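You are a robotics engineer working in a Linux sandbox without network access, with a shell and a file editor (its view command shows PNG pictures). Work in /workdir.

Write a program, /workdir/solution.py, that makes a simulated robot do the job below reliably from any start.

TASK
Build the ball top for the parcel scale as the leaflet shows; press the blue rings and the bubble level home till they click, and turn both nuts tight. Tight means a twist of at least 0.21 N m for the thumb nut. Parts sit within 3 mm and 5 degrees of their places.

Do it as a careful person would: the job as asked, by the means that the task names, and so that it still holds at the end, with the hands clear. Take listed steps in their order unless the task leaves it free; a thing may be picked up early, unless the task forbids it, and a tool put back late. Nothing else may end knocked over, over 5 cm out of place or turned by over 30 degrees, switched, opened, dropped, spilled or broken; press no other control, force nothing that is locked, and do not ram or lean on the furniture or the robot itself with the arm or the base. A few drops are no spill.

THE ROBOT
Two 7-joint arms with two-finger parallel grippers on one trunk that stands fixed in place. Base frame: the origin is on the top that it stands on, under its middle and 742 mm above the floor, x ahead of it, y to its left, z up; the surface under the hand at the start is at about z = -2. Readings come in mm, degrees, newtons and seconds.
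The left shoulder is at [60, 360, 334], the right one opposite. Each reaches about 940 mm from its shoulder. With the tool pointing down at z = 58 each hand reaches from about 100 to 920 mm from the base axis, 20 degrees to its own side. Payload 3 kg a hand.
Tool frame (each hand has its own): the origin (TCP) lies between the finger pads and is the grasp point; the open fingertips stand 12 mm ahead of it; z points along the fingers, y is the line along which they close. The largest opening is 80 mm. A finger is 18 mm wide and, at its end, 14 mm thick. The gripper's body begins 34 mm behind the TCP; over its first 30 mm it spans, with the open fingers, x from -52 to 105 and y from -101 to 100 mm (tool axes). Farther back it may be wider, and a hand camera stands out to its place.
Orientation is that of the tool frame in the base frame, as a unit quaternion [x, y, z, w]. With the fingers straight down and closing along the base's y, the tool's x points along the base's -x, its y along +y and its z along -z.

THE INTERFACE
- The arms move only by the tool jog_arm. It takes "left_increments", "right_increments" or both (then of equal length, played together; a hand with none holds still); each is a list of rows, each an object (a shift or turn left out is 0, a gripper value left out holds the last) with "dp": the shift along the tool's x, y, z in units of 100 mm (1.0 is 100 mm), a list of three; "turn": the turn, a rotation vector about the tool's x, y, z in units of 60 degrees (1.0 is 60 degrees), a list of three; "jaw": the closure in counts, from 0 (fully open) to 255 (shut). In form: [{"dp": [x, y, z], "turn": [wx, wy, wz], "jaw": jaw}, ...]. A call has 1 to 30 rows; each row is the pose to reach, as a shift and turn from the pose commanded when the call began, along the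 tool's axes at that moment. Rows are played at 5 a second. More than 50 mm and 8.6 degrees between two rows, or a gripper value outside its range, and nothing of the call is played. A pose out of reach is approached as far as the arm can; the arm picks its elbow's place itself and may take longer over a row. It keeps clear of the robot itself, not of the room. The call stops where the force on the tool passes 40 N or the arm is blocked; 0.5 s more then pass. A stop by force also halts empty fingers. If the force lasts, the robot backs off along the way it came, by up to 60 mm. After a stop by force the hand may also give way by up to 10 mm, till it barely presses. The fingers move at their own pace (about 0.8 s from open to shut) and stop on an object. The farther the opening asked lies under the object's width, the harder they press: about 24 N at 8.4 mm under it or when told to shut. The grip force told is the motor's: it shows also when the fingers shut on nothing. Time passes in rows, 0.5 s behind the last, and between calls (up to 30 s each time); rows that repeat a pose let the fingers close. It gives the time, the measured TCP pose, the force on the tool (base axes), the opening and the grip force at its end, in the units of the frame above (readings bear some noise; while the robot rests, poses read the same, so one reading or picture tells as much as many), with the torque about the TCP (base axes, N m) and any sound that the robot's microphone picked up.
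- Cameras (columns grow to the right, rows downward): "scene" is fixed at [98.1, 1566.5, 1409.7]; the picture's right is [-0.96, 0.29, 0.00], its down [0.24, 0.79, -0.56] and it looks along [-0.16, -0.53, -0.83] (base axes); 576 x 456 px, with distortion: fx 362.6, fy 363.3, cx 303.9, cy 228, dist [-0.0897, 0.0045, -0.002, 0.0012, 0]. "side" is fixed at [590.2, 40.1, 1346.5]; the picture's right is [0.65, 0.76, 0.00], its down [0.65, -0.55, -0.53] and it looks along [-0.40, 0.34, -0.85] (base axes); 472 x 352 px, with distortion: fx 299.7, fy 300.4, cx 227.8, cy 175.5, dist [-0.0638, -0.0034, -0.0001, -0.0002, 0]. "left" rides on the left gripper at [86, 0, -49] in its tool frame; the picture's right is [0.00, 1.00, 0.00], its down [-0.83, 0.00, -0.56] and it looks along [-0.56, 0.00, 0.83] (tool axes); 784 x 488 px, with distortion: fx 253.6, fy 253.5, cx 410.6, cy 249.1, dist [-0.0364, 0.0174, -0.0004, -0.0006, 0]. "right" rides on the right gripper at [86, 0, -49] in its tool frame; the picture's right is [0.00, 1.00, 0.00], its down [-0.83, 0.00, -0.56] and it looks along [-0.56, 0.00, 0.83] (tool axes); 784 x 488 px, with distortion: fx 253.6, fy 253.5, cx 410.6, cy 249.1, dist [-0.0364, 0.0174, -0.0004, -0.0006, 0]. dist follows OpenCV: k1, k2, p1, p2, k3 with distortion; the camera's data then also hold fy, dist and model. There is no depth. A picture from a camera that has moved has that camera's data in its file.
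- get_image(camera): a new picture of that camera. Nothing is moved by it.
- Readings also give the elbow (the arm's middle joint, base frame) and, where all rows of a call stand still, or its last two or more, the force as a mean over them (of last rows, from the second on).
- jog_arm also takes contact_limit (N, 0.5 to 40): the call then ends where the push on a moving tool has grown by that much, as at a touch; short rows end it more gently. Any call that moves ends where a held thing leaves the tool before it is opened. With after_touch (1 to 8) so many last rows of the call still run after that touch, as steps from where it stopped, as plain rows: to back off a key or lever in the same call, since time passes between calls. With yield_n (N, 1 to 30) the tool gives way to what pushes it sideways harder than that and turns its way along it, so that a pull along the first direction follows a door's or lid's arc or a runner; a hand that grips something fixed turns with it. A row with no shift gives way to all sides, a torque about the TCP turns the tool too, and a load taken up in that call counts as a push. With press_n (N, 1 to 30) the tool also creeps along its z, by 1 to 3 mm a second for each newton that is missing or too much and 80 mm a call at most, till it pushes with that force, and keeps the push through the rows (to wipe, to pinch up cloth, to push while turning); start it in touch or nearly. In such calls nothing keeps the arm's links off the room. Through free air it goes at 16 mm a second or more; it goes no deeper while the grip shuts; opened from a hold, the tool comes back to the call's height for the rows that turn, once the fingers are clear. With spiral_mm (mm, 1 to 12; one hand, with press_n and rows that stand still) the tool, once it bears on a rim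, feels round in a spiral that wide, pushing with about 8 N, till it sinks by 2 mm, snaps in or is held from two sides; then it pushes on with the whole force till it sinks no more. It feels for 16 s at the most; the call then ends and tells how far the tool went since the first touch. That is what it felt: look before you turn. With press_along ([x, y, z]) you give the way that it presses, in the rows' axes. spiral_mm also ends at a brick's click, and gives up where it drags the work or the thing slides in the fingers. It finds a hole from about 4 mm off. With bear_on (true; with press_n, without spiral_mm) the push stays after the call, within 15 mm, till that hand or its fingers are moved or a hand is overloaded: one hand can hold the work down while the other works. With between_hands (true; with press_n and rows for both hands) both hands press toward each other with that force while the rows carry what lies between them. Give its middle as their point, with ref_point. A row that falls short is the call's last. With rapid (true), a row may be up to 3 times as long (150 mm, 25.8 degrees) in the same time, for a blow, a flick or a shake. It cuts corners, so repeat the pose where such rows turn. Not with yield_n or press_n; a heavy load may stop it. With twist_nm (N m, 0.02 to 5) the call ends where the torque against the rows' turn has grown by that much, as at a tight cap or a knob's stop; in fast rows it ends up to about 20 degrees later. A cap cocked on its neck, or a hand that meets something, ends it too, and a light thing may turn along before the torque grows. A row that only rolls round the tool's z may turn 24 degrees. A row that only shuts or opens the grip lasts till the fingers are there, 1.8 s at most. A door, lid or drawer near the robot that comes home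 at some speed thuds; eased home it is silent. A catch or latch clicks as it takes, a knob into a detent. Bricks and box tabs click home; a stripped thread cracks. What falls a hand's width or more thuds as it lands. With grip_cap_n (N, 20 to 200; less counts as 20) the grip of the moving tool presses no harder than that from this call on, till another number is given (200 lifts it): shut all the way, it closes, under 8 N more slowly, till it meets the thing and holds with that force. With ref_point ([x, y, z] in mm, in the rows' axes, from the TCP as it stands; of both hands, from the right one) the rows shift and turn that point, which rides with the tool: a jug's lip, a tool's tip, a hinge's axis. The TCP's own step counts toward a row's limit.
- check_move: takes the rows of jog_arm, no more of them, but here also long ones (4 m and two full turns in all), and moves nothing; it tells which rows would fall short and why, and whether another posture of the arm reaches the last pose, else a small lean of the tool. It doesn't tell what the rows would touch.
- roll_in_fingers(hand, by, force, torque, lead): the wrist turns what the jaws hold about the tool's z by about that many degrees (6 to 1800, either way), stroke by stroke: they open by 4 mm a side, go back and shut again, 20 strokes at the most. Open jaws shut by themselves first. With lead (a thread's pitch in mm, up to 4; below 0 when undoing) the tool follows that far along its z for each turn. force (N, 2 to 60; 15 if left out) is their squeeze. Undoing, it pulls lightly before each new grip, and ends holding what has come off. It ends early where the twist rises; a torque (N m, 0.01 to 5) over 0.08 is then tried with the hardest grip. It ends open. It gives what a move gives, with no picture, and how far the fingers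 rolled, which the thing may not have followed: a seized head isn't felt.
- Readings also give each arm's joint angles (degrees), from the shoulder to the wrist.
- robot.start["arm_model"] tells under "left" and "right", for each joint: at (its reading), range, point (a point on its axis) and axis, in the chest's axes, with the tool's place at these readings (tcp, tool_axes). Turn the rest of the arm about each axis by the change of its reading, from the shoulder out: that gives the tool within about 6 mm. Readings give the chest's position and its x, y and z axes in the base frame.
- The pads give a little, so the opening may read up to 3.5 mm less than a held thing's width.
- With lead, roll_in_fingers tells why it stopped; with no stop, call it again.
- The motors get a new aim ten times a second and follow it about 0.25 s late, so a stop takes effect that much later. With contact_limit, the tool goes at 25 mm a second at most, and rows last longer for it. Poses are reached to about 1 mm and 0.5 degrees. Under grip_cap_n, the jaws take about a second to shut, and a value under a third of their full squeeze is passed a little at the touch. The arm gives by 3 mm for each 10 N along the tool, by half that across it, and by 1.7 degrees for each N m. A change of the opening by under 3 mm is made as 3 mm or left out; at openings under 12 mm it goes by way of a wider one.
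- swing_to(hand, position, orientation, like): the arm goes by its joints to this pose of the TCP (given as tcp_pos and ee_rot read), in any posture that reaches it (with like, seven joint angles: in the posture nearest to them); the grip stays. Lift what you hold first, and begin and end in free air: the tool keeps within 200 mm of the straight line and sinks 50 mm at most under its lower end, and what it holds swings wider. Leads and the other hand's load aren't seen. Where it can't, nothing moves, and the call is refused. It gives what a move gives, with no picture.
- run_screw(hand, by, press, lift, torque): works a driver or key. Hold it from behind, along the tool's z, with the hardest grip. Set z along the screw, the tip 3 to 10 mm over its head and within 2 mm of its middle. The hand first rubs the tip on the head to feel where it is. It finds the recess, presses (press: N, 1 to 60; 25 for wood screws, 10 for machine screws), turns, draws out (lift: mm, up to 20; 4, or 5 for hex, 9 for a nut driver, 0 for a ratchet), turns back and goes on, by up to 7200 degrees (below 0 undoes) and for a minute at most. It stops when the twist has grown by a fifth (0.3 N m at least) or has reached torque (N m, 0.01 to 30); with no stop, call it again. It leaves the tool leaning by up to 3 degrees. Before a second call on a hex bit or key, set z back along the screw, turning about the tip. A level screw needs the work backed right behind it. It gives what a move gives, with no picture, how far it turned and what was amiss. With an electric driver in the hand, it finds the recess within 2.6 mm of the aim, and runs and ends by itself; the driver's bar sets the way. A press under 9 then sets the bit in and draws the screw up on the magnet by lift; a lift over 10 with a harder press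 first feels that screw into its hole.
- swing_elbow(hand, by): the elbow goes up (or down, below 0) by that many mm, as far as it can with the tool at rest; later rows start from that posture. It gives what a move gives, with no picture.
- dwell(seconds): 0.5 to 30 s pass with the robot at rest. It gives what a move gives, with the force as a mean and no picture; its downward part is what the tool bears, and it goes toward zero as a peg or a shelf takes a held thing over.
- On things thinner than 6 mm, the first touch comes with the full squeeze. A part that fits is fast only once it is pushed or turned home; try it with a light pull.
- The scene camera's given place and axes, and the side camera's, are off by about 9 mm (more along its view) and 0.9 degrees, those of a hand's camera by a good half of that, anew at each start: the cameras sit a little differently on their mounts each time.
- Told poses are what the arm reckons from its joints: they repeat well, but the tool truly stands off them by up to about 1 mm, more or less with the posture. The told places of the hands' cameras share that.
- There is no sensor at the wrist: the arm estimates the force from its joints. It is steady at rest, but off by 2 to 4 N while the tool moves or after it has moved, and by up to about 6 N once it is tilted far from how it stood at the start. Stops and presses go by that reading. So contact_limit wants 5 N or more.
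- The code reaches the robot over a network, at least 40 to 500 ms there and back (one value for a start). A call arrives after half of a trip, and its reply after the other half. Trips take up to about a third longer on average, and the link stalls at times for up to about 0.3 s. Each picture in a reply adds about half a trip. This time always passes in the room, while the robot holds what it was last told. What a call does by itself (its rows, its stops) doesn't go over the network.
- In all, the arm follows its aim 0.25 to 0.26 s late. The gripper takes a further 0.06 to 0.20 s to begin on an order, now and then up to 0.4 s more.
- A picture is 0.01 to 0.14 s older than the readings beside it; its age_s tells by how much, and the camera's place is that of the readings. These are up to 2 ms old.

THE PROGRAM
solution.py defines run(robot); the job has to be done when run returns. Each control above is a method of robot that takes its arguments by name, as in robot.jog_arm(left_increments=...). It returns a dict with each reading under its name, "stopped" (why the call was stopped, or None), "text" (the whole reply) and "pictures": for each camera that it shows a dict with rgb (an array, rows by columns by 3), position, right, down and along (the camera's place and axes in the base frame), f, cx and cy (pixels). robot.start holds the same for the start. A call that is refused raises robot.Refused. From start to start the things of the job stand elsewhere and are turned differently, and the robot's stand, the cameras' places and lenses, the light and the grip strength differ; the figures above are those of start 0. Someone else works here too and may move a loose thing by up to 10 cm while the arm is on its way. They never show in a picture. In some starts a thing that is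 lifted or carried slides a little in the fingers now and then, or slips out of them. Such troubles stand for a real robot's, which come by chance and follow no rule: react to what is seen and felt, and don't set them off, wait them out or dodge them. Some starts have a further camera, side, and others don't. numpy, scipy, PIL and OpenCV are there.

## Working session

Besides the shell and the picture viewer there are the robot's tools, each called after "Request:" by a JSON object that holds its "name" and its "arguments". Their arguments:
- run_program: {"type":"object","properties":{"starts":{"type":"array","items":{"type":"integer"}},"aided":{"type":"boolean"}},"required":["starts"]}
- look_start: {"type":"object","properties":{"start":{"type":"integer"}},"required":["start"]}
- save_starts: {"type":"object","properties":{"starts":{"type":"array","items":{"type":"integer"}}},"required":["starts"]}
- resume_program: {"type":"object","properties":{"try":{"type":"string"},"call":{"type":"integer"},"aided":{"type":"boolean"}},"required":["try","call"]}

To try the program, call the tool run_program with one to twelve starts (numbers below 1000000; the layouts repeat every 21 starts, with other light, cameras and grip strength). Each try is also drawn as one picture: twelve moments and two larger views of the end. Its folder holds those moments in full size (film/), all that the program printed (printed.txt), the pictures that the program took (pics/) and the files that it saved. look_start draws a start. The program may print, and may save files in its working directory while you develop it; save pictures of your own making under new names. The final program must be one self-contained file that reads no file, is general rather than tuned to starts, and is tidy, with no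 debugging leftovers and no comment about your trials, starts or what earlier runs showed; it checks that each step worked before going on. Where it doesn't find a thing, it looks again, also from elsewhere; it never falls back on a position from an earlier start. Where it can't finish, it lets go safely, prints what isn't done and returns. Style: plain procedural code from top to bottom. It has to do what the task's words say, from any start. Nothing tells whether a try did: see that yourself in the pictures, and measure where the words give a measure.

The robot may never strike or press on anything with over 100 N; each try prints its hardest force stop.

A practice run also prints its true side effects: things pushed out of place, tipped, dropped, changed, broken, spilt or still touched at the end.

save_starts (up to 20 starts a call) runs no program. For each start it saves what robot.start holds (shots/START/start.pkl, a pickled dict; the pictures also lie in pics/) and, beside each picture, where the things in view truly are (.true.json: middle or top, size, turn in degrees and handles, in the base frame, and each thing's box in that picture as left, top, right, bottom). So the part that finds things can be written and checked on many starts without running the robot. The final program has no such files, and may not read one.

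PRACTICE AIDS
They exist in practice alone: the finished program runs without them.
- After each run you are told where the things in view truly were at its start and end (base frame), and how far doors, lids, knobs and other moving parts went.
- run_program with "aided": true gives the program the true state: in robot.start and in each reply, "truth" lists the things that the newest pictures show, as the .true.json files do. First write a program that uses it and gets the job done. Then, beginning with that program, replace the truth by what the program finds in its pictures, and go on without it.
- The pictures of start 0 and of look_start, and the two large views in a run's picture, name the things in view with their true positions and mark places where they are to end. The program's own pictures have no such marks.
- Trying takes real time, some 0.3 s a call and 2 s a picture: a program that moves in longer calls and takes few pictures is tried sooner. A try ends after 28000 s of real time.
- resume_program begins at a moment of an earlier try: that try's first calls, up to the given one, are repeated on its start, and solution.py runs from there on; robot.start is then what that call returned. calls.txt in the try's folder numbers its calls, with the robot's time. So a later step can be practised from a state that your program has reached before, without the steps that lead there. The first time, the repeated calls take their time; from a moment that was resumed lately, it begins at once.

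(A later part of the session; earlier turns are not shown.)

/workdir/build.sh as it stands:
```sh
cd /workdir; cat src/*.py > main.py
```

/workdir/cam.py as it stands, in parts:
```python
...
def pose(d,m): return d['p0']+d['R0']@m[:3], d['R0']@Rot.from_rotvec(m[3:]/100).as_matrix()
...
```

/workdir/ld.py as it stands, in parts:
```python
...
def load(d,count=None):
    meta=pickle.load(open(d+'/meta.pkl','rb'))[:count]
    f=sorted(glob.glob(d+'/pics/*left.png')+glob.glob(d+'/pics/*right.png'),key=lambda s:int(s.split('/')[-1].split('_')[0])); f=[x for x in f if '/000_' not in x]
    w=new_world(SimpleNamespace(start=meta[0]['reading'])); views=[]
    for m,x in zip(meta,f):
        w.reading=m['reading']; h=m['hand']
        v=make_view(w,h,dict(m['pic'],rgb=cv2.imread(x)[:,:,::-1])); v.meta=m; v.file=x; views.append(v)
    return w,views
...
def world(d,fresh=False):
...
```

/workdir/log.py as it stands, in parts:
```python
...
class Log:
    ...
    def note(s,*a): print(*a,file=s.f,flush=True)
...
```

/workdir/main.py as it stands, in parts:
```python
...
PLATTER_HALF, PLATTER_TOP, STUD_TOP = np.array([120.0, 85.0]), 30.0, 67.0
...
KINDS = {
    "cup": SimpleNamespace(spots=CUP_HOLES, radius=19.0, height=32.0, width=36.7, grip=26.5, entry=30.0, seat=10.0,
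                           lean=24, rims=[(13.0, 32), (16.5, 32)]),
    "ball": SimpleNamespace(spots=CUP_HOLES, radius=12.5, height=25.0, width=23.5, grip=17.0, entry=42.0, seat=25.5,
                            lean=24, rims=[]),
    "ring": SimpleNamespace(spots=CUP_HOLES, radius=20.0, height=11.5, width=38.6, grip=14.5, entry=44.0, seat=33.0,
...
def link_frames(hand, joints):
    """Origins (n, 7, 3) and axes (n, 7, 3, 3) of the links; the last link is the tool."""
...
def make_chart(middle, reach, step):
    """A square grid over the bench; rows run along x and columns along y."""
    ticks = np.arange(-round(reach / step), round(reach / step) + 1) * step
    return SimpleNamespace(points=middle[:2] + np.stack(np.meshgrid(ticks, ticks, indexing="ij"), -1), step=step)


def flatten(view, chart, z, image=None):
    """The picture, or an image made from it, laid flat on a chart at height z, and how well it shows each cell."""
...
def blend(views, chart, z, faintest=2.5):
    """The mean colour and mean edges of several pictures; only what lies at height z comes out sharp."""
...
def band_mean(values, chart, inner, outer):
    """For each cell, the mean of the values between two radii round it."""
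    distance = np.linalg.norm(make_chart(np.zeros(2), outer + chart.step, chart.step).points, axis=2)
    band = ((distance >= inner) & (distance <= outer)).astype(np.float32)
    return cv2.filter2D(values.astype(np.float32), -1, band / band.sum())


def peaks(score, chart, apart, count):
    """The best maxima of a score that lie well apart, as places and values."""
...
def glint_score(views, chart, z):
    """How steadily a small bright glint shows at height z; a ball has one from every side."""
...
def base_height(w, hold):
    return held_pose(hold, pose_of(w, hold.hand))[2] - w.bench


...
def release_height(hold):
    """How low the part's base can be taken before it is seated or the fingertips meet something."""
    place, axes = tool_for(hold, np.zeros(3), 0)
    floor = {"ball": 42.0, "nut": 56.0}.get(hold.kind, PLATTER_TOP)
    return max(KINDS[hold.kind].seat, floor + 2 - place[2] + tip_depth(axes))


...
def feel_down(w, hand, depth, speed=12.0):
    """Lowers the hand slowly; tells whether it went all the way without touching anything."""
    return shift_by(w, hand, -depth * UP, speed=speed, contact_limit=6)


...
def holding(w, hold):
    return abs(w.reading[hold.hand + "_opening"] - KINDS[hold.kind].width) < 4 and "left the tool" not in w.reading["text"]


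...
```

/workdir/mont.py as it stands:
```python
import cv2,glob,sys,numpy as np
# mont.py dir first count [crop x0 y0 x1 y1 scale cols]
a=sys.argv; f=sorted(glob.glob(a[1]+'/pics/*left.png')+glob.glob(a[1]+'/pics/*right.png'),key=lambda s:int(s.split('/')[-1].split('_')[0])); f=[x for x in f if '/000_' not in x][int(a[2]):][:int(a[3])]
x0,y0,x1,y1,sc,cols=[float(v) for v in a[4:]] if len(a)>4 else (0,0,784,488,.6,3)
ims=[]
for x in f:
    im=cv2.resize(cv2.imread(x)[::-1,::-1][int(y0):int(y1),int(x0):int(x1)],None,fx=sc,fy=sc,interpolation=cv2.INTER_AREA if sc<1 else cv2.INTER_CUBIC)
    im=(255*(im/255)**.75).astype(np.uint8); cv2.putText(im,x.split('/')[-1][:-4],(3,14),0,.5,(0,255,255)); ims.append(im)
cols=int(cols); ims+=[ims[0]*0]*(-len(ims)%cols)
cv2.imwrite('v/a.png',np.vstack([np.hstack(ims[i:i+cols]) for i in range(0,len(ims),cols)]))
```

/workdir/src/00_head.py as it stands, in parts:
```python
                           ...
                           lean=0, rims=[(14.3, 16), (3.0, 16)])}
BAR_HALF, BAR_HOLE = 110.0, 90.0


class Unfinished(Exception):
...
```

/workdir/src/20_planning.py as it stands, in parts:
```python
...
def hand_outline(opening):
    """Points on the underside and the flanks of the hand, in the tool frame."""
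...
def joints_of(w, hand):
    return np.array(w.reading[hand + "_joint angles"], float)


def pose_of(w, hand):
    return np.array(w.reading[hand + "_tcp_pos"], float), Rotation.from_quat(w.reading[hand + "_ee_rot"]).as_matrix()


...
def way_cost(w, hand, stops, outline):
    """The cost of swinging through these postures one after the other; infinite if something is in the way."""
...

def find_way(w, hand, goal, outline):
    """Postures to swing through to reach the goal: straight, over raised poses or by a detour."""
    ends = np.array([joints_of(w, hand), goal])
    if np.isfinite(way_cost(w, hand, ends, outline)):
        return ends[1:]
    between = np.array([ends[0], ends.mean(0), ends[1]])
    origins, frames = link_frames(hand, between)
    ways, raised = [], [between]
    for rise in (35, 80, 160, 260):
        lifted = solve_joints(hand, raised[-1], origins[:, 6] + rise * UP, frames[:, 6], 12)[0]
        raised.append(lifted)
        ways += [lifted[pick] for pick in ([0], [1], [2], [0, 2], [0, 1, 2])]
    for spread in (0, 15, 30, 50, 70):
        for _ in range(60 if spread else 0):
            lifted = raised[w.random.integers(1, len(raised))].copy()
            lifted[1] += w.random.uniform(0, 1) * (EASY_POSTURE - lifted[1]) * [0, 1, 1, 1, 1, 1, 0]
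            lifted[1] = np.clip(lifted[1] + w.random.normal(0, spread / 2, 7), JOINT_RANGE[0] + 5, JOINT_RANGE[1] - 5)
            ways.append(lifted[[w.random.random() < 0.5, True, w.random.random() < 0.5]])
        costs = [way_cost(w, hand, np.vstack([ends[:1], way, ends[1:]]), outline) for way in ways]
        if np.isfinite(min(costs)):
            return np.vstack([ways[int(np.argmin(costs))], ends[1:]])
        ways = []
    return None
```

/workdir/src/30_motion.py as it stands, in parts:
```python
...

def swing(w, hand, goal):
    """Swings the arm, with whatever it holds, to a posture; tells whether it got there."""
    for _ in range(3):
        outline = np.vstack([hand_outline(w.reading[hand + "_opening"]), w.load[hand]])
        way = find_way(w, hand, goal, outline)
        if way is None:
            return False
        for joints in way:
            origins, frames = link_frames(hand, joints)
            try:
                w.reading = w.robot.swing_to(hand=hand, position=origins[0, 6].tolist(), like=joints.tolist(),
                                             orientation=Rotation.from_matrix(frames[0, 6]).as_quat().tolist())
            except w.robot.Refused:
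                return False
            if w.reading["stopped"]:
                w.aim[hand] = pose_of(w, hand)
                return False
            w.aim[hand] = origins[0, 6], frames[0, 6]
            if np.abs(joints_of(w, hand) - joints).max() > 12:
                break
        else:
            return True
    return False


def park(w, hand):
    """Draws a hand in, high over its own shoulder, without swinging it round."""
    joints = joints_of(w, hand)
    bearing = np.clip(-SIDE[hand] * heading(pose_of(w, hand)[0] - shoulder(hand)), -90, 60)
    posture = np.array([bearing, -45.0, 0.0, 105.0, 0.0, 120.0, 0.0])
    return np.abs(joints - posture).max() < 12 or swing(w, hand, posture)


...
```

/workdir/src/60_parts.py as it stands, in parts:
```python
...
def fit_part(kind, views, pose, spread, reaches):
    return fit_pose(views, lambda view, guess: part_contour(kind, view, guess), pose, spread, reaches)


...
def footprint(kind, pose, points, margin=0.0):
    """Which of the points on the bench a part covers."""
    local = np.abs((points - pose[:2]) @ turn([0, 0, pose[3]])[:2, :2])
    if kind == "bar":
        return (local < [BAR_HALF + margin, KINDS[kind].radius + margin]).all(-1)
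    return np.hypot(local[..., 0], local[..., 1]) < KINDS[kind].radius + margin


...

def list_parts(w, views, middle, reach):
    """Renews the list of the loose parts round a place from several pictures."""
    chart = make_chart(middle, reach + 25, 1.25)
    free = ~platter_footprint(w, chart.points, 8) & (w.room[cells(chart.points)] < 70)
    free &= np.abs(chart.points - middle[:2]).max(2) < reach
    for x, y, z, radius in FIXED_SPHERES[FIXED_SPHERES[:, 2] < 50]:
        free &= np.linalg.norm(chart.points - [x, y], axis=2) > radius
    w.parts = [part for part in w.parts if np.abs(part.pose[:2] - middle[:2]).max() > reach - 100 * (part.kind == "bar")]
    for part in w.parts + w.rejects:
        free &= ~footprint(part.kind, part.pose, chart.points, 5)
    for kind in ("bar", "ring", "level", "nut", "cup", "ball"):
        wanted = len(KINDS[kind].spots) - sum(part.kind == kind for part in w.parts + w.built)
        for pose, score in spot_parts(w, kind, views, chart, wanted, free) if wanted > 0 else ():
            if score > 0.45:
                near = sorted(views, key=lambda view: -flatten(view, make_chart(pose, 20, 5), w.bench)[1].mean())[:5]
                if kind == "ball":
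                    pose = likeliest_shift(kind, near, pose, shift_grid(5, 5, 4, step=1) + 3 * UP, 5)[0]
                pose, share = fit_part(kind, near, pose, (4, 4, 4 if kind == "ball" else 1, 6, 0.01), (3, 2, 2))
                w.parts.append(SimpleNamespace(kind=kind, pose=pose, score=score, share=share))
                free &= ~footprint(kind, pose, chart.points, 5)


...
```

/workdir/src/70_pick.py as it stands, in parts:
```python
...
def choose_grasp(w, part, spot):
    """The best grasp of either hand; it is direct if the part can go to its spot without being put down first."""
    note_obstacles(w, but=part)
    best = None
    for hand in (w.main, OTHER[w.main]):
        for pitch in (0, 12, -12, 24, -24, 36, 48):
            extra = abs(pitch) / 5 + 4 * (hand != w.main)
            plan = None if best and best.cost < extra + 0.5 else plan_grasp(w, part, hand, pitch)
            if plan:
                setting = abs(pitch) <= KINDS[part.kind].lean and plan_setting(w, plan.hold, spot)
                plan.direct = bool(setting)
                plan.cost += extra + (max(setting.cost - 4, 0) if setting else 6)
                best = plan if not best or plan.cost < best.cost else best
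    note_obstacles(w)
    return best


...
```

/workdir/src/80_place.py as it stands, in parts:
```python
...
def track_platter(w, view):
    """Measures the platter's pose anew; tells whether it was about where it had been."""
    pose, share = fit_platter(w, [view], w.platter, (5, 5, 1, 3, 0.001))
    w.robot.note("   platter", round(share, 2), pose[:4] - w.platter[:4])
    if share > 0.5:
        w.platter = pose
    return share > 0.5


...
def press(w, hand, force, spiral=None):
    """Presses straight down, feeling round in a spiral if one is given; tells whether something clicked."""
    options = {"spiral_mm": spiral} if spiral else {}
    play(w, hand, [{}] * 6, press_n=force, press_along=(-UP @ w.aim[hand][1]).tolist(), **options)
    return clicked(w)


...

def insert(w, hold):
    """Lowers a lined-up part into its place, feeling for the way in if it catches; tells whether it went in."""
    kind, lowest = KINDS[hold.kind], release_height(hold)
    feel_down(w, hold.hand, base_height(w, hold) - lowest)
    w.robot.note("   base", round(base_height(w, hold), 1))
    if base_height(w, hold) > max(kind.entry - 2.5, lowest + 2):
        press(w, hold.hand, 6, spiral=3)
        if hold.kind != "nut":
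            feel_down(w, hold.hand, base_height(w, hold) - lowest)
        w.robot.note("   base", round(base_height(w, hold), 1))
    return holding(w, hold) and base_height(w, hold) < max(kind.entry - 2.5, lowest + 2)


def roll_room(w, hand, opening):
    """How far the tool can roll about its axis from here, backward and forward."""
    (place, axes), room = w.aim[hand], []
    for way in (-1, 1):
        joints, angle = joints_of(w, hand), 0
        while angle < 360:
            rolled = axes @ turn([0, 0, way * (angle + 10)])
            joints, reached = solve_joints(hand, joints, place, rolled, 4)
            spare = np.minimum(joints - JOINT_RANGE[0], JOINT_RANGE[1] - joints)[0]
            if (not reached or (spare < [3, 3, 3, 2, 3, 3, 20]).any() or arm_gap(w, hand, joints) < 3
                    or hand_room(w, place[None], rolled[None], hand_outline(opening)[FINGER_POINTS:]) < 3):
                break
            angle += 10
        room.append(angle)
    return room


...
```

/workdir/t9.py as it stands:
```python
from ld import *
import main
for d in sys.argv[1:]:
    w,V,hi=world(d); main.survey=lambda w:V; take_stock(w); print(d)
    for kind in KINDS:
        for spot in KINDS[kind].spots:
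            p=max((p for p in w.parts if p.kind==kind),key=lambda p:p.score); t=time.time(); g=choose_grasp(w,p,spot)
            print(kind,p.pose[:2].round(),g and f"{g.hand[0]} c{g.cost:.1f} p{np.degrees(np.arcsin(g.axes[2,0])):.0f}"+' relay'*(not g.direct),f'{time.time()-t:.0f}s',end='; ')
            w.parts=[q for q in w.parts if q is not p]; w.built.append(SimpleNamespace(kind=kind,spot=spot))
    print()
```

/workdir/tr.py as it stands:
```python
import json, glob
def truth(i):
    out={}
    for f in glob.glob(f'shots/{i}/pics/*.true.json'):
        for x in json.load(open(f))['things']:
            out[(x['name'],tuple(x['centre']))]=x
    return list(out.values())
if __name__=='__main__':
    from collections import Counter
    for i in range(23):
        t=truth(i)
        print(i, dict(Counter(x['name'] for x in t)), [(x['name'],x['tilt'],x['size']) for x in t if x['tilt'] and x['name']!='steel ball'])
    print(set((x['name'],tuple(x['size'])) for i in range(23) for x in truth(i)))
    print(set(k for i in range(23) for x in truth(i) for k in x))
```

View /workdir/v/a.png

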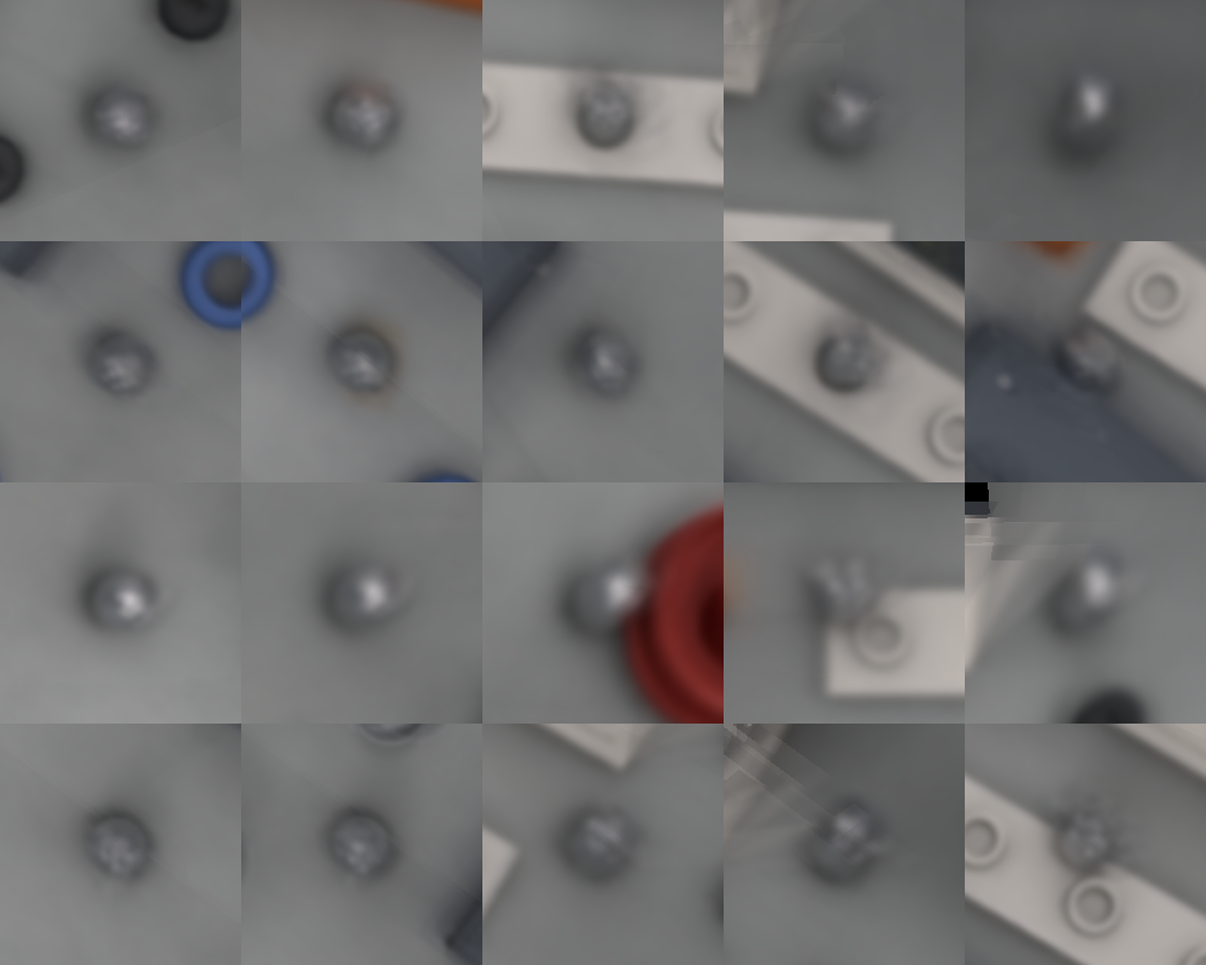

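```bash
cd /workdir && cat > t10.py <<'E'
from ld import *
for d in sys.argv[1:]:
    w,V,hi=world(d); T={(t['name'],tuple(t['centre'])) for v in V+hi for t in v.meta['truth']}
    B=sorted(c for n,c in T if n=='steel ball')[:5]; print(d,w.bench)
    for c in B:
        ch=make_chart(np.array(c,float),35,1.25); zs=np.arange(13,33,2); S=[glint_score(V,ch,w.bench+z) for z in zs]; m=np.array([s.max() for s in S]); k=m.argmax()
        g=blend(V,ch,w.bench+5)[0].mean(2); 
        print(round(c[2]-w.bench,1),(m*100).round().astype(int),zs[k],peaks(S[k],ch,10,1)[0][0]-c[:2], 'white',band_mean(g>160,ch,14,18)[28,28].round(2))
E
python t10.py runs/014_start8 runs/014_start9 runs/014_start5 runs/014_start48
```

```text
runs/014_start8 -8.814798754458359
12.8 [95 98 99 99 99 98 95 89 80 70] 19 [-2.04 -0.59] white 0.0
12.8 [95 98 99 99 99 98 92 81 67 55] 19 [-1.19 -1.38] white 0.0
18.8 [62 68 76 85 90 91 87 79 74 71] 23 [ 0.21 -1.04] white 0.2
12.8 [86 94 97 98 97 95 88 77 69 63] 19 [-1.75 -0.75] white 0.0
12.8 [90 92 92 92 93 92 91 90 87 81] 21 [-4.38  0.62] white 0.0
runs/014_start9 -6.284993698805454
13.3 [89 95 98 98 98 97 93 83 73 62] 19 [-1.88 -0.36] white 0.0
13.3 [88 94 96 96 96 95 89 80 70 61] 19 [-1.67 -0.33] white 0.0
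13.3 [90 96 98 98 98 97 92 82 74 67] 19 [-1.92 -0.19] white 0.0
19.3 [51 61 70 79 87 90 87 79 68 61] 23 [-1.    0.75] white -0.0
13.3 [71 81 86 87 84 78 69 56 47 41] 19 [-1.46 -1.67] white -0.0
runs/014_start5 -3.210076676071747
13.2 [97 98 99 99 99 98 98 95 91 85] 19 [-1.25 -1.16] white -0.0
13.2 [97 98 98 98 98 98 98 96 92 85] 21 [-1.46 -0.05] white -0.0
13.2 [96 97 97 97 97 97 96 95 91 85] 21 [-2.37  0.3 ] white 0.0
18.2 [67 76 85 94 97 97 96 94 91 86] 23 [ 0.22 -1.18] white 0.0
13.2 [94 96 96 96 96 96 94 90 85 79] 19 [-1.57 -1.09] white 0.0
runs/014_start48 -9.09216945716178
13.1 [87 95 98 98 98 96 88 74 61 49] 19 [-2.5   1.67] white 0.0
13.1 [87 95 98 99 98 96 88 75 60 49] 19 [-2.17  1.  ] white 0.0
13.1 [84 93 97 98 97 94 83 69 60 51] 19 [-1.25  1.25] white 0.0
13.1 [77 85 88 89 88 83 73 62 55 48] 19 [-2.36  0.83] white 0.0
18.1 [52 64 78 91 97 97 95 90 83 73] 21 [-0.21  0.21] white 0.0
```

```bash
cd /workdir && python - <<'E'
import re
s=open('src/60_parts.py').read()
old=s[s.index("                near = sorted(views"):s.index("                free &= ~footprint(kind, pose, chart.points, 5)")]
s=s.replace(old,"""                w.parts.append(SimpleNamespace(kind=kind, pose=measure_part(kind, views, pose), score=score))
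""")
s=s.replace('''def list_parts(w,''','''def measure_part(kind, views, pose):
    """A part's pose from the pictures that show it best; a ball's glint tells whether it lies up on the tray."""
    chart = make_chart(pose, 20, 1.25)
    if kind == "ball":
        lower, upper = (glint_score(views, chart, pose[2] + z).max() for z in (16, 24))
        return pose + [0, 0, TRAY_HEIGHT * (upper > lower + 0.08), 0, 0]
    near = sorted(views, key=lambda view: -flatten(view, chart, pose[2])[1].mean())[:5]
    return fit_part(kind, near, pose, (4, 4, 1, 6, 0.01), (3, 2, 2))[0]


def list_parts(w,''')
open('src/60_parts.py','w').write(s)
s=open('src/00_head.py').read()
s=s.replace("BAR_HALF, BAR_HOLE = 110.0, 90.0\n","BAR_HALF, BAR_HOLE = 110.0, 90.0\nTRAY_HEIGHT = 5.5\n")
open('src/00_head.py','w').write(s)
s=open('src/70_pick.py').read()
s=s.replace("extra = abs(pitch) / 5 + 4","extra = abs(pitch) / 3 + 6").replace("if setting else 6)","if setting else 8)")
open('src/70_pick.py','w').write(s)
E
sh build.sh; python t9.py runs/014_start48 runs/014_start9
```

```text
runs/014_start48
cup [591. 806.] l c0.4 p0 1s; cup [506. 742.] l c0.4 p0 1s; cup [438. 794.] l c0.4 p0 1s; cup [571. 660.] l c0.5 p0 1s; cup [703. 578.] l c0.9 p0 1s; ball [505. 672.] l c4.8 p0 1s; ball [396. 668.] l c2.4 p0 1s; ball [510. 210.] l c4.7 p0 1s; ball [585. 375.] l c10.4 p-12 1s; ball [556. 139.] r c46.7 p48 relay 1s; ring [270. 462.] l c6.5 p-12 1s; ring [332. 568.] l c2.5 p0 1s; ring [361. 326.] l c5.4 p0 1s; ring [425. 291.] l c3.7 p0 1s; ring [646. 524.] l c4.8 p0 1s; level [617. 727.] l c4.3 p0 1s; bar [813. 617.] l c10.0 p-12 1s; nut [246. 566.] l c1.8 p0 1s; nut [485. 142.] l c0.9 p0 1s; 
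runs/014_start9
cup [392. 665.] l c0.4 p0 1s; cup [627. 706.] l c0.6 p0 1s; cup [620. 618.] l c2.9 p0 1s; cup [875. 579.] None 0s; cup [693. 668.] l c0.7 p0 1s; ball [333. 402.] l c3.7 p0 1s; ball [449. 321.] l c1.6 p0 1s; ball [349. 510.] l c2.5 p0 1s; ball [575. 312.] l c7.6 p0 1s; ball [634. 481.] l c21.5 p12 1s; ring [202. 481.] l c6.3 p-12 1s; ring [283. 474.] l c2.8 p0 1s; ring [388. 567.] l c1.7 p0 1s; ring [369. 357.] l c3.2 p0 1s; ring [474. 158.] l c2.3 p0 1s; level [669. 785.] l c4.3 p0 1s; bar [748. 581.] l c9.8 p0 1s; nut [271. 292.] l c13.5 p-12 relay 2s; nut [626. 101.] None 1s; 
```

Request:
{"name": "run_program", "arguments": {"starts": [1,2], "aided": true}}

```text
start 1: the program crashed; ended at 222 s after 116 calls; force stops 2, the hardest at 65 N; side effects: bt cup1 is still touched; picture: runs/015_start1/film.png
truly, at the start (base frame, mm): ball top platter middle [404.0, 522.0, 26.0], turned -101.0 degrees; ball cup middle [260.0, 491.0, 9.0], turned -15.0 degrees; steel ball middle [428.0, 734.0, 5.0], turned 107.0 degrees; ball cup middle [206.0, 679.0, 9.0], turned 63.0 degrees; steel ball middle [430.0, 293.0, 5.0], turned -121.0 degrees; ball cup middle [292.0, 789.0, 9.0], turned 128.0 degrees; steel ball middle [283.0, 561.0, 5.0], turned 81.0 degrees; ball cup middle [361.0, 785.0, 9.0], turned 97.0 degrees; steel ball middle [515.0, 192.0, 5.0], turned 163.0 degrees; ball cup middle [591.0, 649.0, 9.0], turned -136.0 degrees; steel ball middle [511.0, 244.0, 5.0], turned 163.0 degrees; stop bar middle [639.0, 723.0, 6.0], turned 176.0 degrees; retaining ring middle [279.0, 363.0, -1.0], turned 88.0 degrees; retaining ring middle [283.0, 262.0, -1.0], turned -3.0 degrees; retaining ring middle [354.0, 327.0, -1.0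], turned 60.0 degrees; retaining ring middle [178.0, 457.0, -1.0], turned 115.0 degrees
truly, at the end (base frame, mm): ball top platter middle [404.0, 522.0, 26.0], turned -101.0 degrees; ball cup middle [260.0, 491.0, 9.0], turned -15.0 degrees; steel ball middle [428.0, 734.0, 5.0], turned 107.0 degrees; ball cup middle [397.0, 525.0, 89.0], turned 63.0 degrees; steel ball middle [430.0, 293.0, 5.0], turned -121.0 degrees; ball cup middle [438.0, 597.0, 19.0], turned 164.0 degrees; steel ball middle [283.0, 561.0, 5.0], turned 81.0 degrees; ball cup middle [410.0, 439.0, 19.0], turned 36.0 degrees; steel ball middle [515.0, 192.0, 5.0], turned 163.0 degrees; ball cup middle [591.0, 649.0, 9.0], turned -136.0 degrees; steel ball middle [511.0, 244.0, 5.0], turned 163.0 degrees; stop bar middle [639.0, 723.0, 6.0], turned 176.0 degrees; retaining ring middle [279.0, 363.0, -1.0], turned 88.0 degrees; retaining ring middle [283.0, 262.0, -1.0], turned -3.0 degrees; retaining ring middle [354.0, 327.0, -1.0], turned 60.0 degrees; retaining ring middle [178.0, 457.0, -1.0], turned 115.0 degrees
Traceback (most recent call last):
  File "solution.py", line 8, in run
    build(w)
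    ~~~~~^^^
  File "/workdir/main.py", line 1331, in build
    build_step(w, kind, spot)
    ~~~~~~~~~~^^^^^^^^^^^^^^^
  File "/workdir/main.py", line 1322, in build_step
    raise Unfinished(kind)
main.Unfinished: cup

start 2: the program crashed; ended at 147 s after 75 calls; force stops 0; side effects: bt cup4 is still touched; picture: runs/015_start2/film.png
truly, at the start (base frame, mm): ball top platter middle [468.0, 410.0, 28.0], turned -123.0 degrees; ball cup middle [598.0, 682.0, 11.0], turned 50.0 degrees; steel ball middle [613.0, 314.0, 7.0], turned -81.0 degrees; ball cup middle [331.0, 621.0, 11.0], turned 155.0 degrees; steel ball middle [389.0, 150.0, 7.0], turned -153.0 degrees; ball cup middle [573.0, 560.0, 11.0], turned 94.0 degrees; steel ball middle [485.0, 16.0, 7.0], turned 86.0 degrees; ball cup middle [402.0, 601.0, 11.0], turned 90.0 degrees; steel ball middle [519.0, 597.0, 7.0], turned -129.0 degrees; ball cup middle [270.0, 517.0, 11.0], turned 61.0 degrees; steel ball middle [482.0, 177.0, 13.0], turned 58.0 degrees; stop bar middle [701.0, 524.0, 8.0], turned -123.0 degrees; retaining ring middle [218.0, 410.0, 0.0], turned -25.0 degrees; retaining ring middle [433.0, 101.0, 0.0], turned 90.0 degrees; retaining ring middle [275.0, 287.0, 0.0], turned 52.0 degrees; retaining ring middle [364.0, 246.0, 0.0], turned -28.0 degrees
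truly, at the end (base frame, mm): ball top platter middle [468.0, 410.0, 28.0], turned -123.0 degrees; ball cup middle [598.0, 682.0, 11.0], turned 50.0 degrees; steel ball middle [613.0, 314.0, 7.0], turned -81.0 degrees; ball cup middle [331.0, 621.0, 11.0], turned 155.0 degrees; steel ball middle [389.0, 150.0, 7.0], turned -153.0 degrees; ball cup middle [573.0, 560.0, 11.0], turned 94.0 degrees; steel ball middle [485.0, 16.0, 7.0], turned 86.0 degrees; ball cup middle [402.0, 601.0, 11.0], turned 90.0 degrees; steel ball middle [519.0, 597.0, 7.0], turned -129.0 degrees; ball cup middle [269.0, 518.0, 90.0], turned 61.0 degrees; steel ball middle [482.0, 177.0, 13.0], turned 58.0 degrees; stop bar middle [701.0, 524.0, 8.0], turned -123.0 degrees; retaining ring middle [218.0, 410.0, 0.0], turned -25.0 degrees; retaining ring middle [433.0, 101.0, 0.0], turned 90.0 degrees; retaining ring middle [275.0, 287.0, 0.0], turned 52.0 degrees; retaining ring middle [364.0, 246.0, 0.0], turned -28.0 degrees
Traceback (most recent call last):
  File "solution.py", line 8, in run
    build(w)
    ~~~~~^^^
  File "/workdir/main.py", line 1331, in build
    build_step(w, kind, spot)
    ~~~~~~~~~~^^^^^^^^^^^^^^^
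  File "/workdir/main.py", line 1322, in build_step
    raise Unfinished(kind)
main.Unfinished: cup
```

```bash
cd /workdir && sed -n '/STEP/,$p' runs/015_start1/log.txt | cut -c1-210; echo; sed -n '/STEP/,$p' runs/015_start2/log.txt | cut -c1-250
```

```text
STEP cup (-80, 20) [291.9 789.3  -6.1  -0.   -0. ] ('left', np.float64(0.4), True, 50.0)
65 130s/144 jog_a l [718.8 752.2 326.7] F [ 1 -2 -1] Mz 0.13 op 50.1 q [ -27   40   -1   62  -12   72 -110] 
66 132s/146 swing l [525.2 839.9 279.8] F [-1  1  0] Mz 0.19 op 50.1 q [-44  22  -1  97  -6  58 -87] dq 0
67 134s/147 swing l [291.9 789.2 100. ] F [ 0 -1  0] Mz 0.04 op 50.1 q [-62  15   0 140   0  25 -62] dq 0
68 pic 30 left
   seen again cup 0.76 0.73 0.81 [-0.6 -0.9 -0. ]
69 137s/149 jog_a l [291.1 788.4  51. ] F [0 0 1] Mz 0.1 op 50.1 q [-62  22   0 139   0  19 -62] 
70 138s/150 jog_a l [291.5 787.8  42.5] F [0 0 1] Mz 0.11 op 50.1 q [-61  24  -1 138   0  19 -61] 
71 140s/151 jog_a l conta=6 [292.1 788.6  20.8] F [1 0 0] Mz 0.16 op 50.1 q [-61  28   0 137   0  16 -61] 
72 142s/153 jog_a l [292.1 788.6  20.9] F [1 0 0] Mz 0.17 op 36.7 q [-61  27   0 137   0  16 -61] 
73 144s/155 jog_a l [291.3 787.9 100.4] F [ 1 -1 -1] Mz -0.1 op 36.7 q [-60  15  -1 140   0  26 -61] 
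74 147s/157 swing l [440.1 597.2 100.9] F [1 0 0] Mz 0.03 op 36.7 q [-34  10   2 147  -1  23  -2] dq 2
75 pic 31 left
   held cup 0.69 0.87 [ 0.4  0.2 -0.7] [0.  0.2]
   platter 0.98 [-0.2 -1.2 -0.5 -0.1]
76 149s/160 jog_a l [440.5 596.5  68.8] F [ 0  0 -1] Mz 0.0 op 36.7 q [-32  16   0 146   1  18  -3] 
77 pic 32 left
   held cup 0.72 0.86 [-0.   0.1 -0.9] [0.  0.2]
   platter 0.95 [-0.  -0.1  0.1  0. ]
78 150s/162 jog_a l [438.6 596.5  60. ] F [ 0 -1 -1] Mz 0.19 op 36.7 q [-32  17   0 146   2  18  -4] 
79 152s/163 jog_a l [439.8 596.3  54.7] F [-1 -2  0] Mz 0.11 op 36.7 q [-32  18   0 146   1  16  -3] 
   off [0.5 0.  4.2]
80 154s/165 jog_a l conta=6 [439.4 596.1  48.5] F [ 1 -1 -1] Mz 0.04 op 36.7 q [-32  19   0 146   1  15  -3]  stopped in row 5 (left hand): F changed by as much as was asked; cp now lies on the row's line, as f
   base 27.6
81 163s/176 jog_a l press=6 spira=3 [439.5 597.2  35.6] F [0 1 1] Mz -0.11 op 36.1 q [-31  21  -1 146   1  13  -3]  the left tool went since the first touch: [0.4, 1.0, 0.5] stopped in row 6 (left hand): F pass
82 164s/177 jog_a l conta=6 [439.3 597.   37.4] F [0 1 0] Mz 0.03 op 36.1 q [-31  21  -1 146   1  13  -3] 
   base 16.5
83 166s/178 jog_a l [439.4 597.   37.4] F [0 1 1] Mz 0.02 op 46.2 q [-31  21  -1 146   1  13  -3] 
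84 167s/178 jog_a l [439.3 596.6 101.1] F [1 0 0] Mz 0.09 op 46.2 q [-30  10  -2 148   0  22  -2] 
85 pic 33 left
saved 85
STEP cup (80, 20) [360.2 785.5  -6.1  -0.   -0. ] ('left', np.float64(1.5), True, 50.0)
86 171s/182 jog_a l [439.5 596.8 100.8] F [1 0 0] Mz 0.09 op 50.1 q [-30  10  -2 148   0  22  -2] 
87 173s/183 swing l [360.  786.3 100.3] F [ 0 -2  1] Mz 0.04 op 50.1 q [-54  19  -1 133   0  28 -45] dq 1
88 pic 34 left
   seen again cup 0.77 0.75 0.76 [-0.3 -1.  -0. ]
89 176s/185 jog_a l [360.6 784.9  50.5] F [1 0 1] Mz 0.17 op 50.1 q [-54  26  -1 132   0  22 -45] 
90 177s/185 jog_a l [359.8 784.2  43.1] F [0 0 1] Mz 0.02 op 50.1 q [-54  27  -1 132   1  21 -45] 
91 179s/186 jog_a l conta=6 [359.7 784.4  20.5] F [2 1 0] Mz 0.22 op 50.1 q [-54  30  -1 131   1  18 -45] 
92 181s/187 jog_a l [359.7 784.4  20.7] F [2 1 0] Mz 0.22 op 37.0 q [-54  30  -1 131   1  18 -45] 
93 183s/189 jog_a l [359.9 784.  100.2] F [-1  0  0] Mz 0.05 op 37.0 q [-54  18  -1 133   1  28 -45] 
94 186s/190 swing l [409.  438.5 100.8] F [ 0  0 -1] Mz 0.11 op 37.0 q [-17  -1   5 164   0  17 -64] dq 5
95 pic 35 left
   held cup 0.72 0.88 [ 1.4  0.4 -1.2] [-0. -0.]
   platter 0.98 [ 0.4  0.7 -0.  -0. ]
96 188s/192 jog_a l [409.6 439.5  68.3] F [ 1 -2 -1] Mz 0.32 op 37.0 q [-12   7   0 163   0  10 -64] 
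97 pic 36 left
   held cup 0.78 0.81 [ 1.2 -0.1 -0.7] [ 0. -0.]
   platter 0.96 [-0.2  0.1  0.2  0. ]
98 189s/194 jog_a l [409.7 439.3  60.9] F [ 1 -2  0] Mz 0.06 op 37.0 q [-13   9   0 162   0   9 -64] 
99 190s/195 jog_a l [408.4 439.5  54.2] F [ 0 -1  0] Mz 0.04 op 37.0 q [-13  10   0 162   0   8 -64] 
   off [-0.7 -0.   3.7]
100 192s/196 jog_a l conta=6 [408.5 439.7  48.5] F [ 0 -2 -1] Mz 0.03 op 37.0 q [-13  11   0 162   0   6 -64]  stopped in row 4 (left hand): F changed by as much as was asked; cp now lies on the row's line, as 
   base 27.7
101 195s/199 jog_a l press=6 spira=3 [408.5 439.7  35.3] F [-1 -1 -1] Mz 0.1 op 37.0 q [-13  15   0 161   0   4 -64]  stopped in row 6 (left hand): F passed its limit at 65 N (the readings are from after the st
102 196s/200 jog_a l conta=6 [408.8 439.7  37.8] F [-1  0 -1] Mz -0.21 op 37.0 q [-13  14   0 161   0   5 -64] 
   base 17.0
103 198s/200 jog_a l [408.9 439.7  37.8] F [-1  0 -1] Mz -0.22 op 45.9 q [-13  14   0 161   0   5 -64] 
104 199s/201 jog_a l [408.9 439.9 101.7] F [ 0  1 -1] Mz -0.04 op 45.9 q [-13  -1   0 164   0  17 -63] 
105 pic 37 left
saved 105
STEP cup (0, -8) [204.9 680.1  -6.1   0.   -0. ] ('left', np.float64(0.4), True, 50.0)
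106 203s/205 jog_a l [408.9 439.8 101.2] F [ 1  0 -1] Mz 0.04 op 50.1 q [-13  -1   0 164   0  17 -63] 
107 206s/206 swing l [205.  680.2 100.4] F [ 0 -1 -1] Mz -0.01 op 50.1 q [-61  -1  -5 165   1  17 -16] dq 5
108 pic 38 left
   seen again cup 0.86 0.83 0.91 [ 0.2 -2.  -0. ]
109 208s/208 jog_a l [205.1 677.8  50.2] F [0 0 0] Mz 0.14 op 50.1 q [-66  10   1 163   2   6 -17] 
110 209s/208 jog_a l [205.4 678.8  43.8] F [-1  0  0] Mz 0.3 op 50.1 q [-64  12  -1 163   0   5 -15] 
111 211s/209 jog_a l conta=6 [205.6 678.4  19.6] F [1 1 1] Mz 0.19 op 50.1 q [-65  18  -1 162   1   1 -15] 
112 213s/211 jog_a l [205.6 678.4  19.8] F [1 1 1] Mz 0.17 op 36.1 q [-64  18  -1 162   1   1 -15] 
113 216s/213 jog_a l [205.4 678.7  99.8] F [ 1 -1  0] Mz 0.03 op 36.1 q [-63  -1  -3 165  -1  17 -14] 
114 218s/216 swing l [396.6 523.9  99.5] F [1 0 0] Mz 0.16 op 36.1 q [-41   2  15 161  -2  18  25] dq 16
115 221s/218 swing l [396.7 523.9  99.5] F [1 0 0] Mz 0.19 op 36.1 q [-41   2  15 161  -2  18  25] dq 16
116 222s/219 swing l [396.7 523.9  99.5] F [1 0 0] Mz 0.14 op 36.1 q [-41   2  15 161  -2  18  25] dq 16
FAILED

STEP cup (-80, 20) [271.3 516.9  -7.6   0.   -0. ] ('left', np.float64(2.5), True, 50.0)
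66 130s/148 jog_a l [847.7 500.7 320.5] F [-2  2  0] Mz -0.23 op 49.9 q [  -6   53   -2   42  -11   80 -114] 
67 133s/150 swing l [668.  678.  407.2] F [-1 -1  1] Mz -0.22 op 49.9 q [  34   19  -69  108   50   40 -130] dq 0
68 136s/152 swing l [270.7 517.   99.1] F [0 1 1] Mz -0.06 op 49.9 q [  77  -27 -100  157  122  -32 -150] dq 6
69 pic 30 left
   seen again cup 0.92 0.8 0.77 [-0.3 -0.  -0. ]
70 138s/154 jog_a l [271.6 516.7  48.7] F [-1  1  1] Mz -0.17 op 49.9 q [ 101  -25 -123  158  109  -22 -136] 
71 139s/155 jog_a l [270.9 516.3  42.2] F [-2  1  1] Mz -0.1 op 49.9 q [ 104  -24 -126  159  106  -20 -131] 
72 142s/156 jog_a l conta=6 [270.8 516.9  19.1] F [-1  1  1] Mz -0.1 op 49.9 q [ 113  -25 -135  163   84  -18 -109] 
73 144s/158 jog_a l [270.3 517.6  19.2] F [0 0 1] Mz -0.12 op 36.8 q [ 113  -25 -135  163   84  -18 -109] 
74 147s/160 jog_a l [269.9 517.3  98.9] F [-1  1 -1] Mz -0.06 op 36.8 q [  82  -20 -107  154  134  -27 -163] 
75 swing_to left REFUSED it found no way there; nothing moved [509.5 597.4 263.8] [  1.5  -9.2 -25.5 152.7  29.9   1.3 -52.2]
FAILED
```

```bash
cd /workdir && python mont.py runs/015_start1 30 4 0 0 784 488 0.9 2
```

```text
(no output)
```

View /workdir/v/a.png

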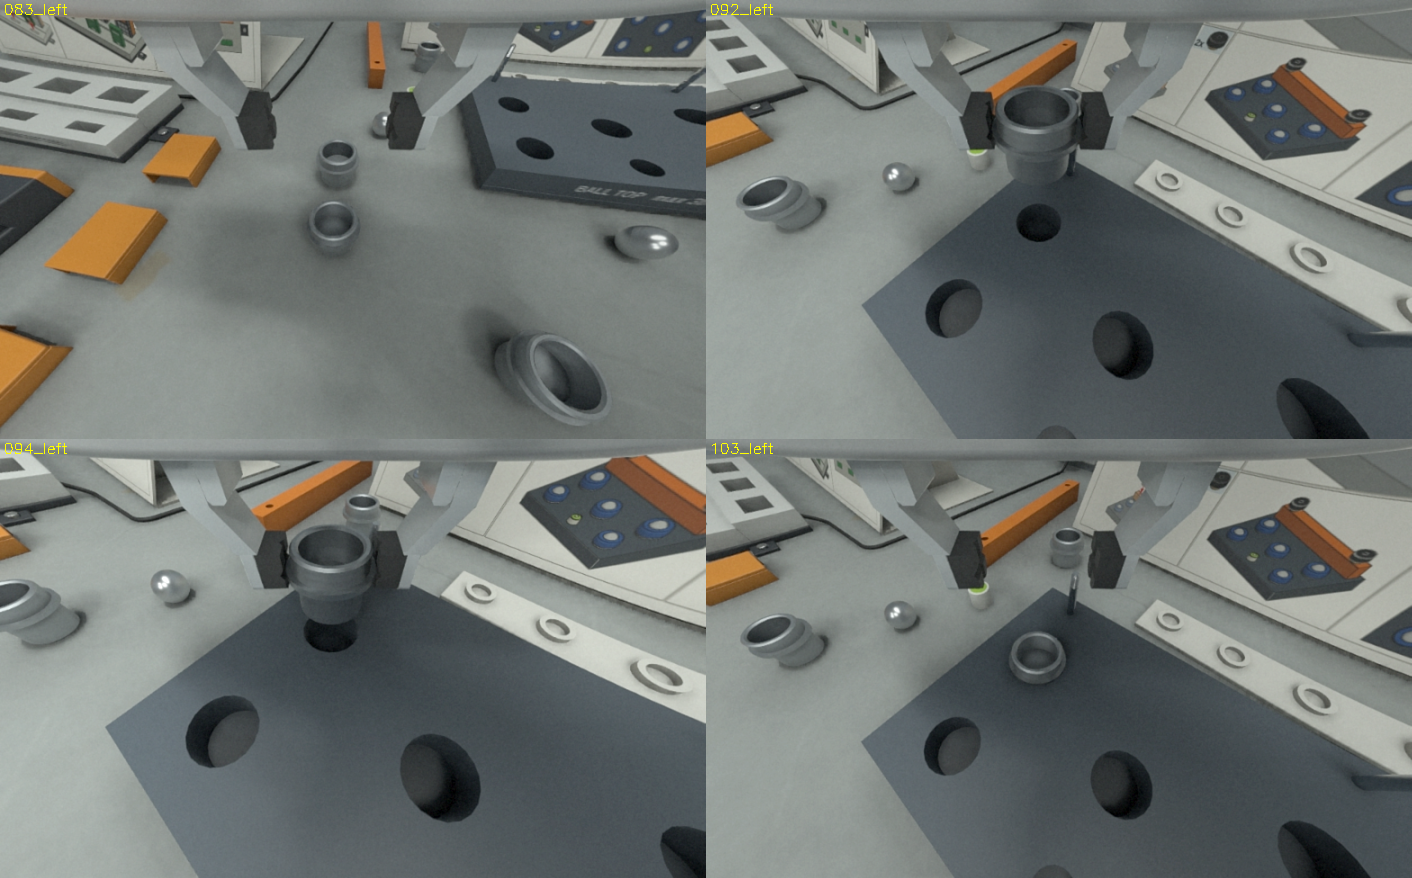

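```bash
cd /workdir && python - <<'E'
s=open('src/30_motion.py').read()
old=s[s.index("def swing(w"):s.index("def park(")]
s=s.replace(old,'''def swing_leg(w, hand, joints, splits=2):
    """Swings straight to a posture, in shorter legs if the robot refuses; tells whether the tool got there."""
    origins, frames = link_frames(hand, joints)
    try:
        w.reading = w.robot.swing_to(hand=hand, position=origins[0, 6].tolist(), like=joints.tolist(),
                                     orientation=Rotation.from_matrix(frames[0, 6]).as_quat().tolist())
    except w.robot.Refused:
        halves = (joints_of(w, hand) + joints) / 2, joints
        return splits > 0 and all(swing_leg(w, hand, stop, splits - 1) for stop in halves)
    w.aim[hand] = pose_of(w, hand) if w.reading["stopped"] else (origins[0, 6], frames[0, 6])
    return not w.reading["stopped"]


def swing(w, hand, goal):
    """Swings the arm, with whatever it holds, to a posture; tells whether it got there."""
    for attempt in range(4):
        outline = np.vstack([hand_outline(w.reading[hand + "_opening"]), w.load[hand]])
        way = find_way(w, hand, goal, outline, detour=attempt > 1)
        if way is None:
            return False
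        for stop, joints in enumerate(way, 1):
            if not swing_leg(w, hand, joints):
                break
            if stop == len(way):
                return True
            planned, taken = link_frames(hand, [joints, joints_of(w, hand)])[0]
            if np.abs(planned - taken).max() > 60:
                break
        if w.reading["stopped"]:
            return False
    return False


''')
open('src/30_motion.py','w').write(s)
s=open('src/20_planning.py').read()
s=s.replace("def find_way(w, hand, goal, outline):","def find_way(w, hand, goal, outline, detour=False):")
s=s.replace("    if np.isfinite(way_cost(w, hand, ends, outline)):","    if not detour and np.isfinite(way_cost(w, hand, ends, outline)):")
s=s.replace("for pick in ([0], [1], [2], [0, 2], [0, 1, 2])]","for pick in ([0], [1], [2], [0, 2], [0, 1, 2]) if not detour]")
s=s.replace("if np.isfinite(min(costs)):","if np.isfinite(costs).any():")
open('src/20_planning.py','w').write(s)
s=open('src/80_place.py').read()
old=s[s.index("def insert("):s.index("def roll_room")]
s=s.replace(old,'''def lower(w, hold, lowest):
    """Lowers a held part, on past passing touches, till its base is that low or it rests; gives how low it got."""
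    for _ in range(4):
        before = base_height(w, hold)
        if before < lowest + 1 or feel_down(w, hold.hand, before - lowest) or base_height(w, hold) > before - 1.5:
            break
    w.robot.note("   base", round(base_height(w, hold), 1))
    return base_height(w, hold)


def insert(w, hold):
    """Lowers a lined-up part into its place, feeling for the way in if it catches; tells whether it went in."""
    lowest = release_height(hold)
    inside = max(KINDS[hold.kind].entry - 4.5, lowest + 2)
    if lower(w, hold, lowest) > inside and holding(w, hold):
        press(w, hold.hand, 6, spiral=3)
        if hold.kind == "nut":
            return "it sank" in w.reading["text"]
        lower(w, hold, lowest)
    return holding(w, hold) and base_height(w, hold) < inside


''')
s=s.replace("        w.platter = pose\n","        w.platter, w.bench = pose, pose[2] - PLATTER_TOP\n")
open('src/80_place.py','w').write(s)
E
sh build.sh; echo /workdir/runs/015_start1/state105.z > resume.txt; grep -n "" runs/015_start1/calls.txt | sed -n 104,108p
```

```text
104:104 199.3 s jog_arm
105:105 199.7 s get_image
106:106 203.1 s jog_arm
107:107 205.6 s swing_to
108:108 205.9 s get_image
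```

Request:
{"name": "resume_program", "arguments": {"try": "015_start1", "call": 105, "aided": true}}

```text
start 1: the program crashed; ended at 256 s after 30 calls; force stops 2, the hardest at 65 N; side effects: none; picture: runs/016_start1/film.png
truly, at the start (base frame, mm): ball top platter middle [404.0, 522.0, 26.0], turned -101.0 degrees; ball cup middle [260.0, 491.0, 9.0], turned -15.0 degrees; steel ball middle [428.0, 734.0, 5.0], turned 107.0 degrees; ball cup middle [206.0, 679.0, 9.0], turned 63.0 degrees; steel ball middle [430.0, 293.0, 5.0], turned -121.0 degrees; ball cup middle [292.0, 789.0, 9.0], turned 128.0 degrees; steel ball middle [283.0, 561.0, 5.0], turned 81.0 degrees; ball cup middle [361.0, 785.0, 9.0], turned 97.0 degrees; steel ball middle [515.0, 192.0, 5.0], turned 163.0 degrees; ball cup middle [591.0, 649.0, 9.0], turned -136.0 degrees; steel ball middle [511.0, 244.0, 5.0], turned 163.0 degrees; stop bar middle [639.0, 723.0, 6.0], turned 176.0 degrees; retaining ring middle [279.0, 363.0, -1.0], turned 88.0 degrees; retaining ring middle [283.0, 262.0, -1.0], turned -3.0 degrees; retaining ring middle [354.0, 327.0, -1.0], turned 60.0 degrees; retaining ring middle [178.0, 457.0, -1.0], turned 115.0 degrees
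truly, at the end (base frame, mm): ball top platter middle [404.0, 522.0, 26.0], turned -101.0 degrees; ball cup middle [247.0, 387.0, 9.0], turned 3.0 degrees; steel ball middle [428.0, 734.0, 5.0], turned 107.0 degrees; ball cup middle [396.0, 523.0, 19.0], turned 63.0 degrees; steel ball middle [430.0, 293.0, 5.0], turned -121.0 degrees; ball cup middle [438.0, 597.0, 19.0], turned 164.0 degrees; steel ball middle [283.0, 561.0, 5.0], turned 81.0 degrees; ball cup middle [410.0, 439.0, 19.0], turned 36.0 degrees; steel ball middle [515.0, 192.0, 5.0], turned 163.0 degrees; ball cup middle [591.0, 649.0, 9.0], turned -136.0 degrees; steel ball middle [511.0, 244.0, 5.0], turned 163.0 degrees; stop bar middle [639.0, 723.0, 6.0], turned 176.0 degrees; retaining ring middle [279.0, 363.0, -1.0], turned 88.0 degrees; retaining ring middle [283.0, 262.0, -1.0], turned -3.0 degrees; retaining ring middle [354.0, 327.0, -1.0], turned 60.0 degrees; retaining ring middle [178.0, 457.0, -1.0], turned 115.0 degrees
Traceback (most recent call last):
  File "solution.py", line 8, in run
    build(w)
    ~~~~~^^^
  File "/workdir/main.py", line 1348, in build
    build_step(w, kind, spot)
    ~~~~~~~~~~^^^^^^^^^^^^^^^
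  File "/workdir/main.py", line 1336, in build_step
    if not set_in(w, hold, spot):
           ~~~~~~^^^^^^^^^^^^^^^
  File "/workdir/main.py", line 1297, in set_in
    hand, kind = hold.hand, KINDS[hold.kind]
                 ^^^^^^^^^
AttributeError: 'NoneType' object has no attribute 'hand'
```

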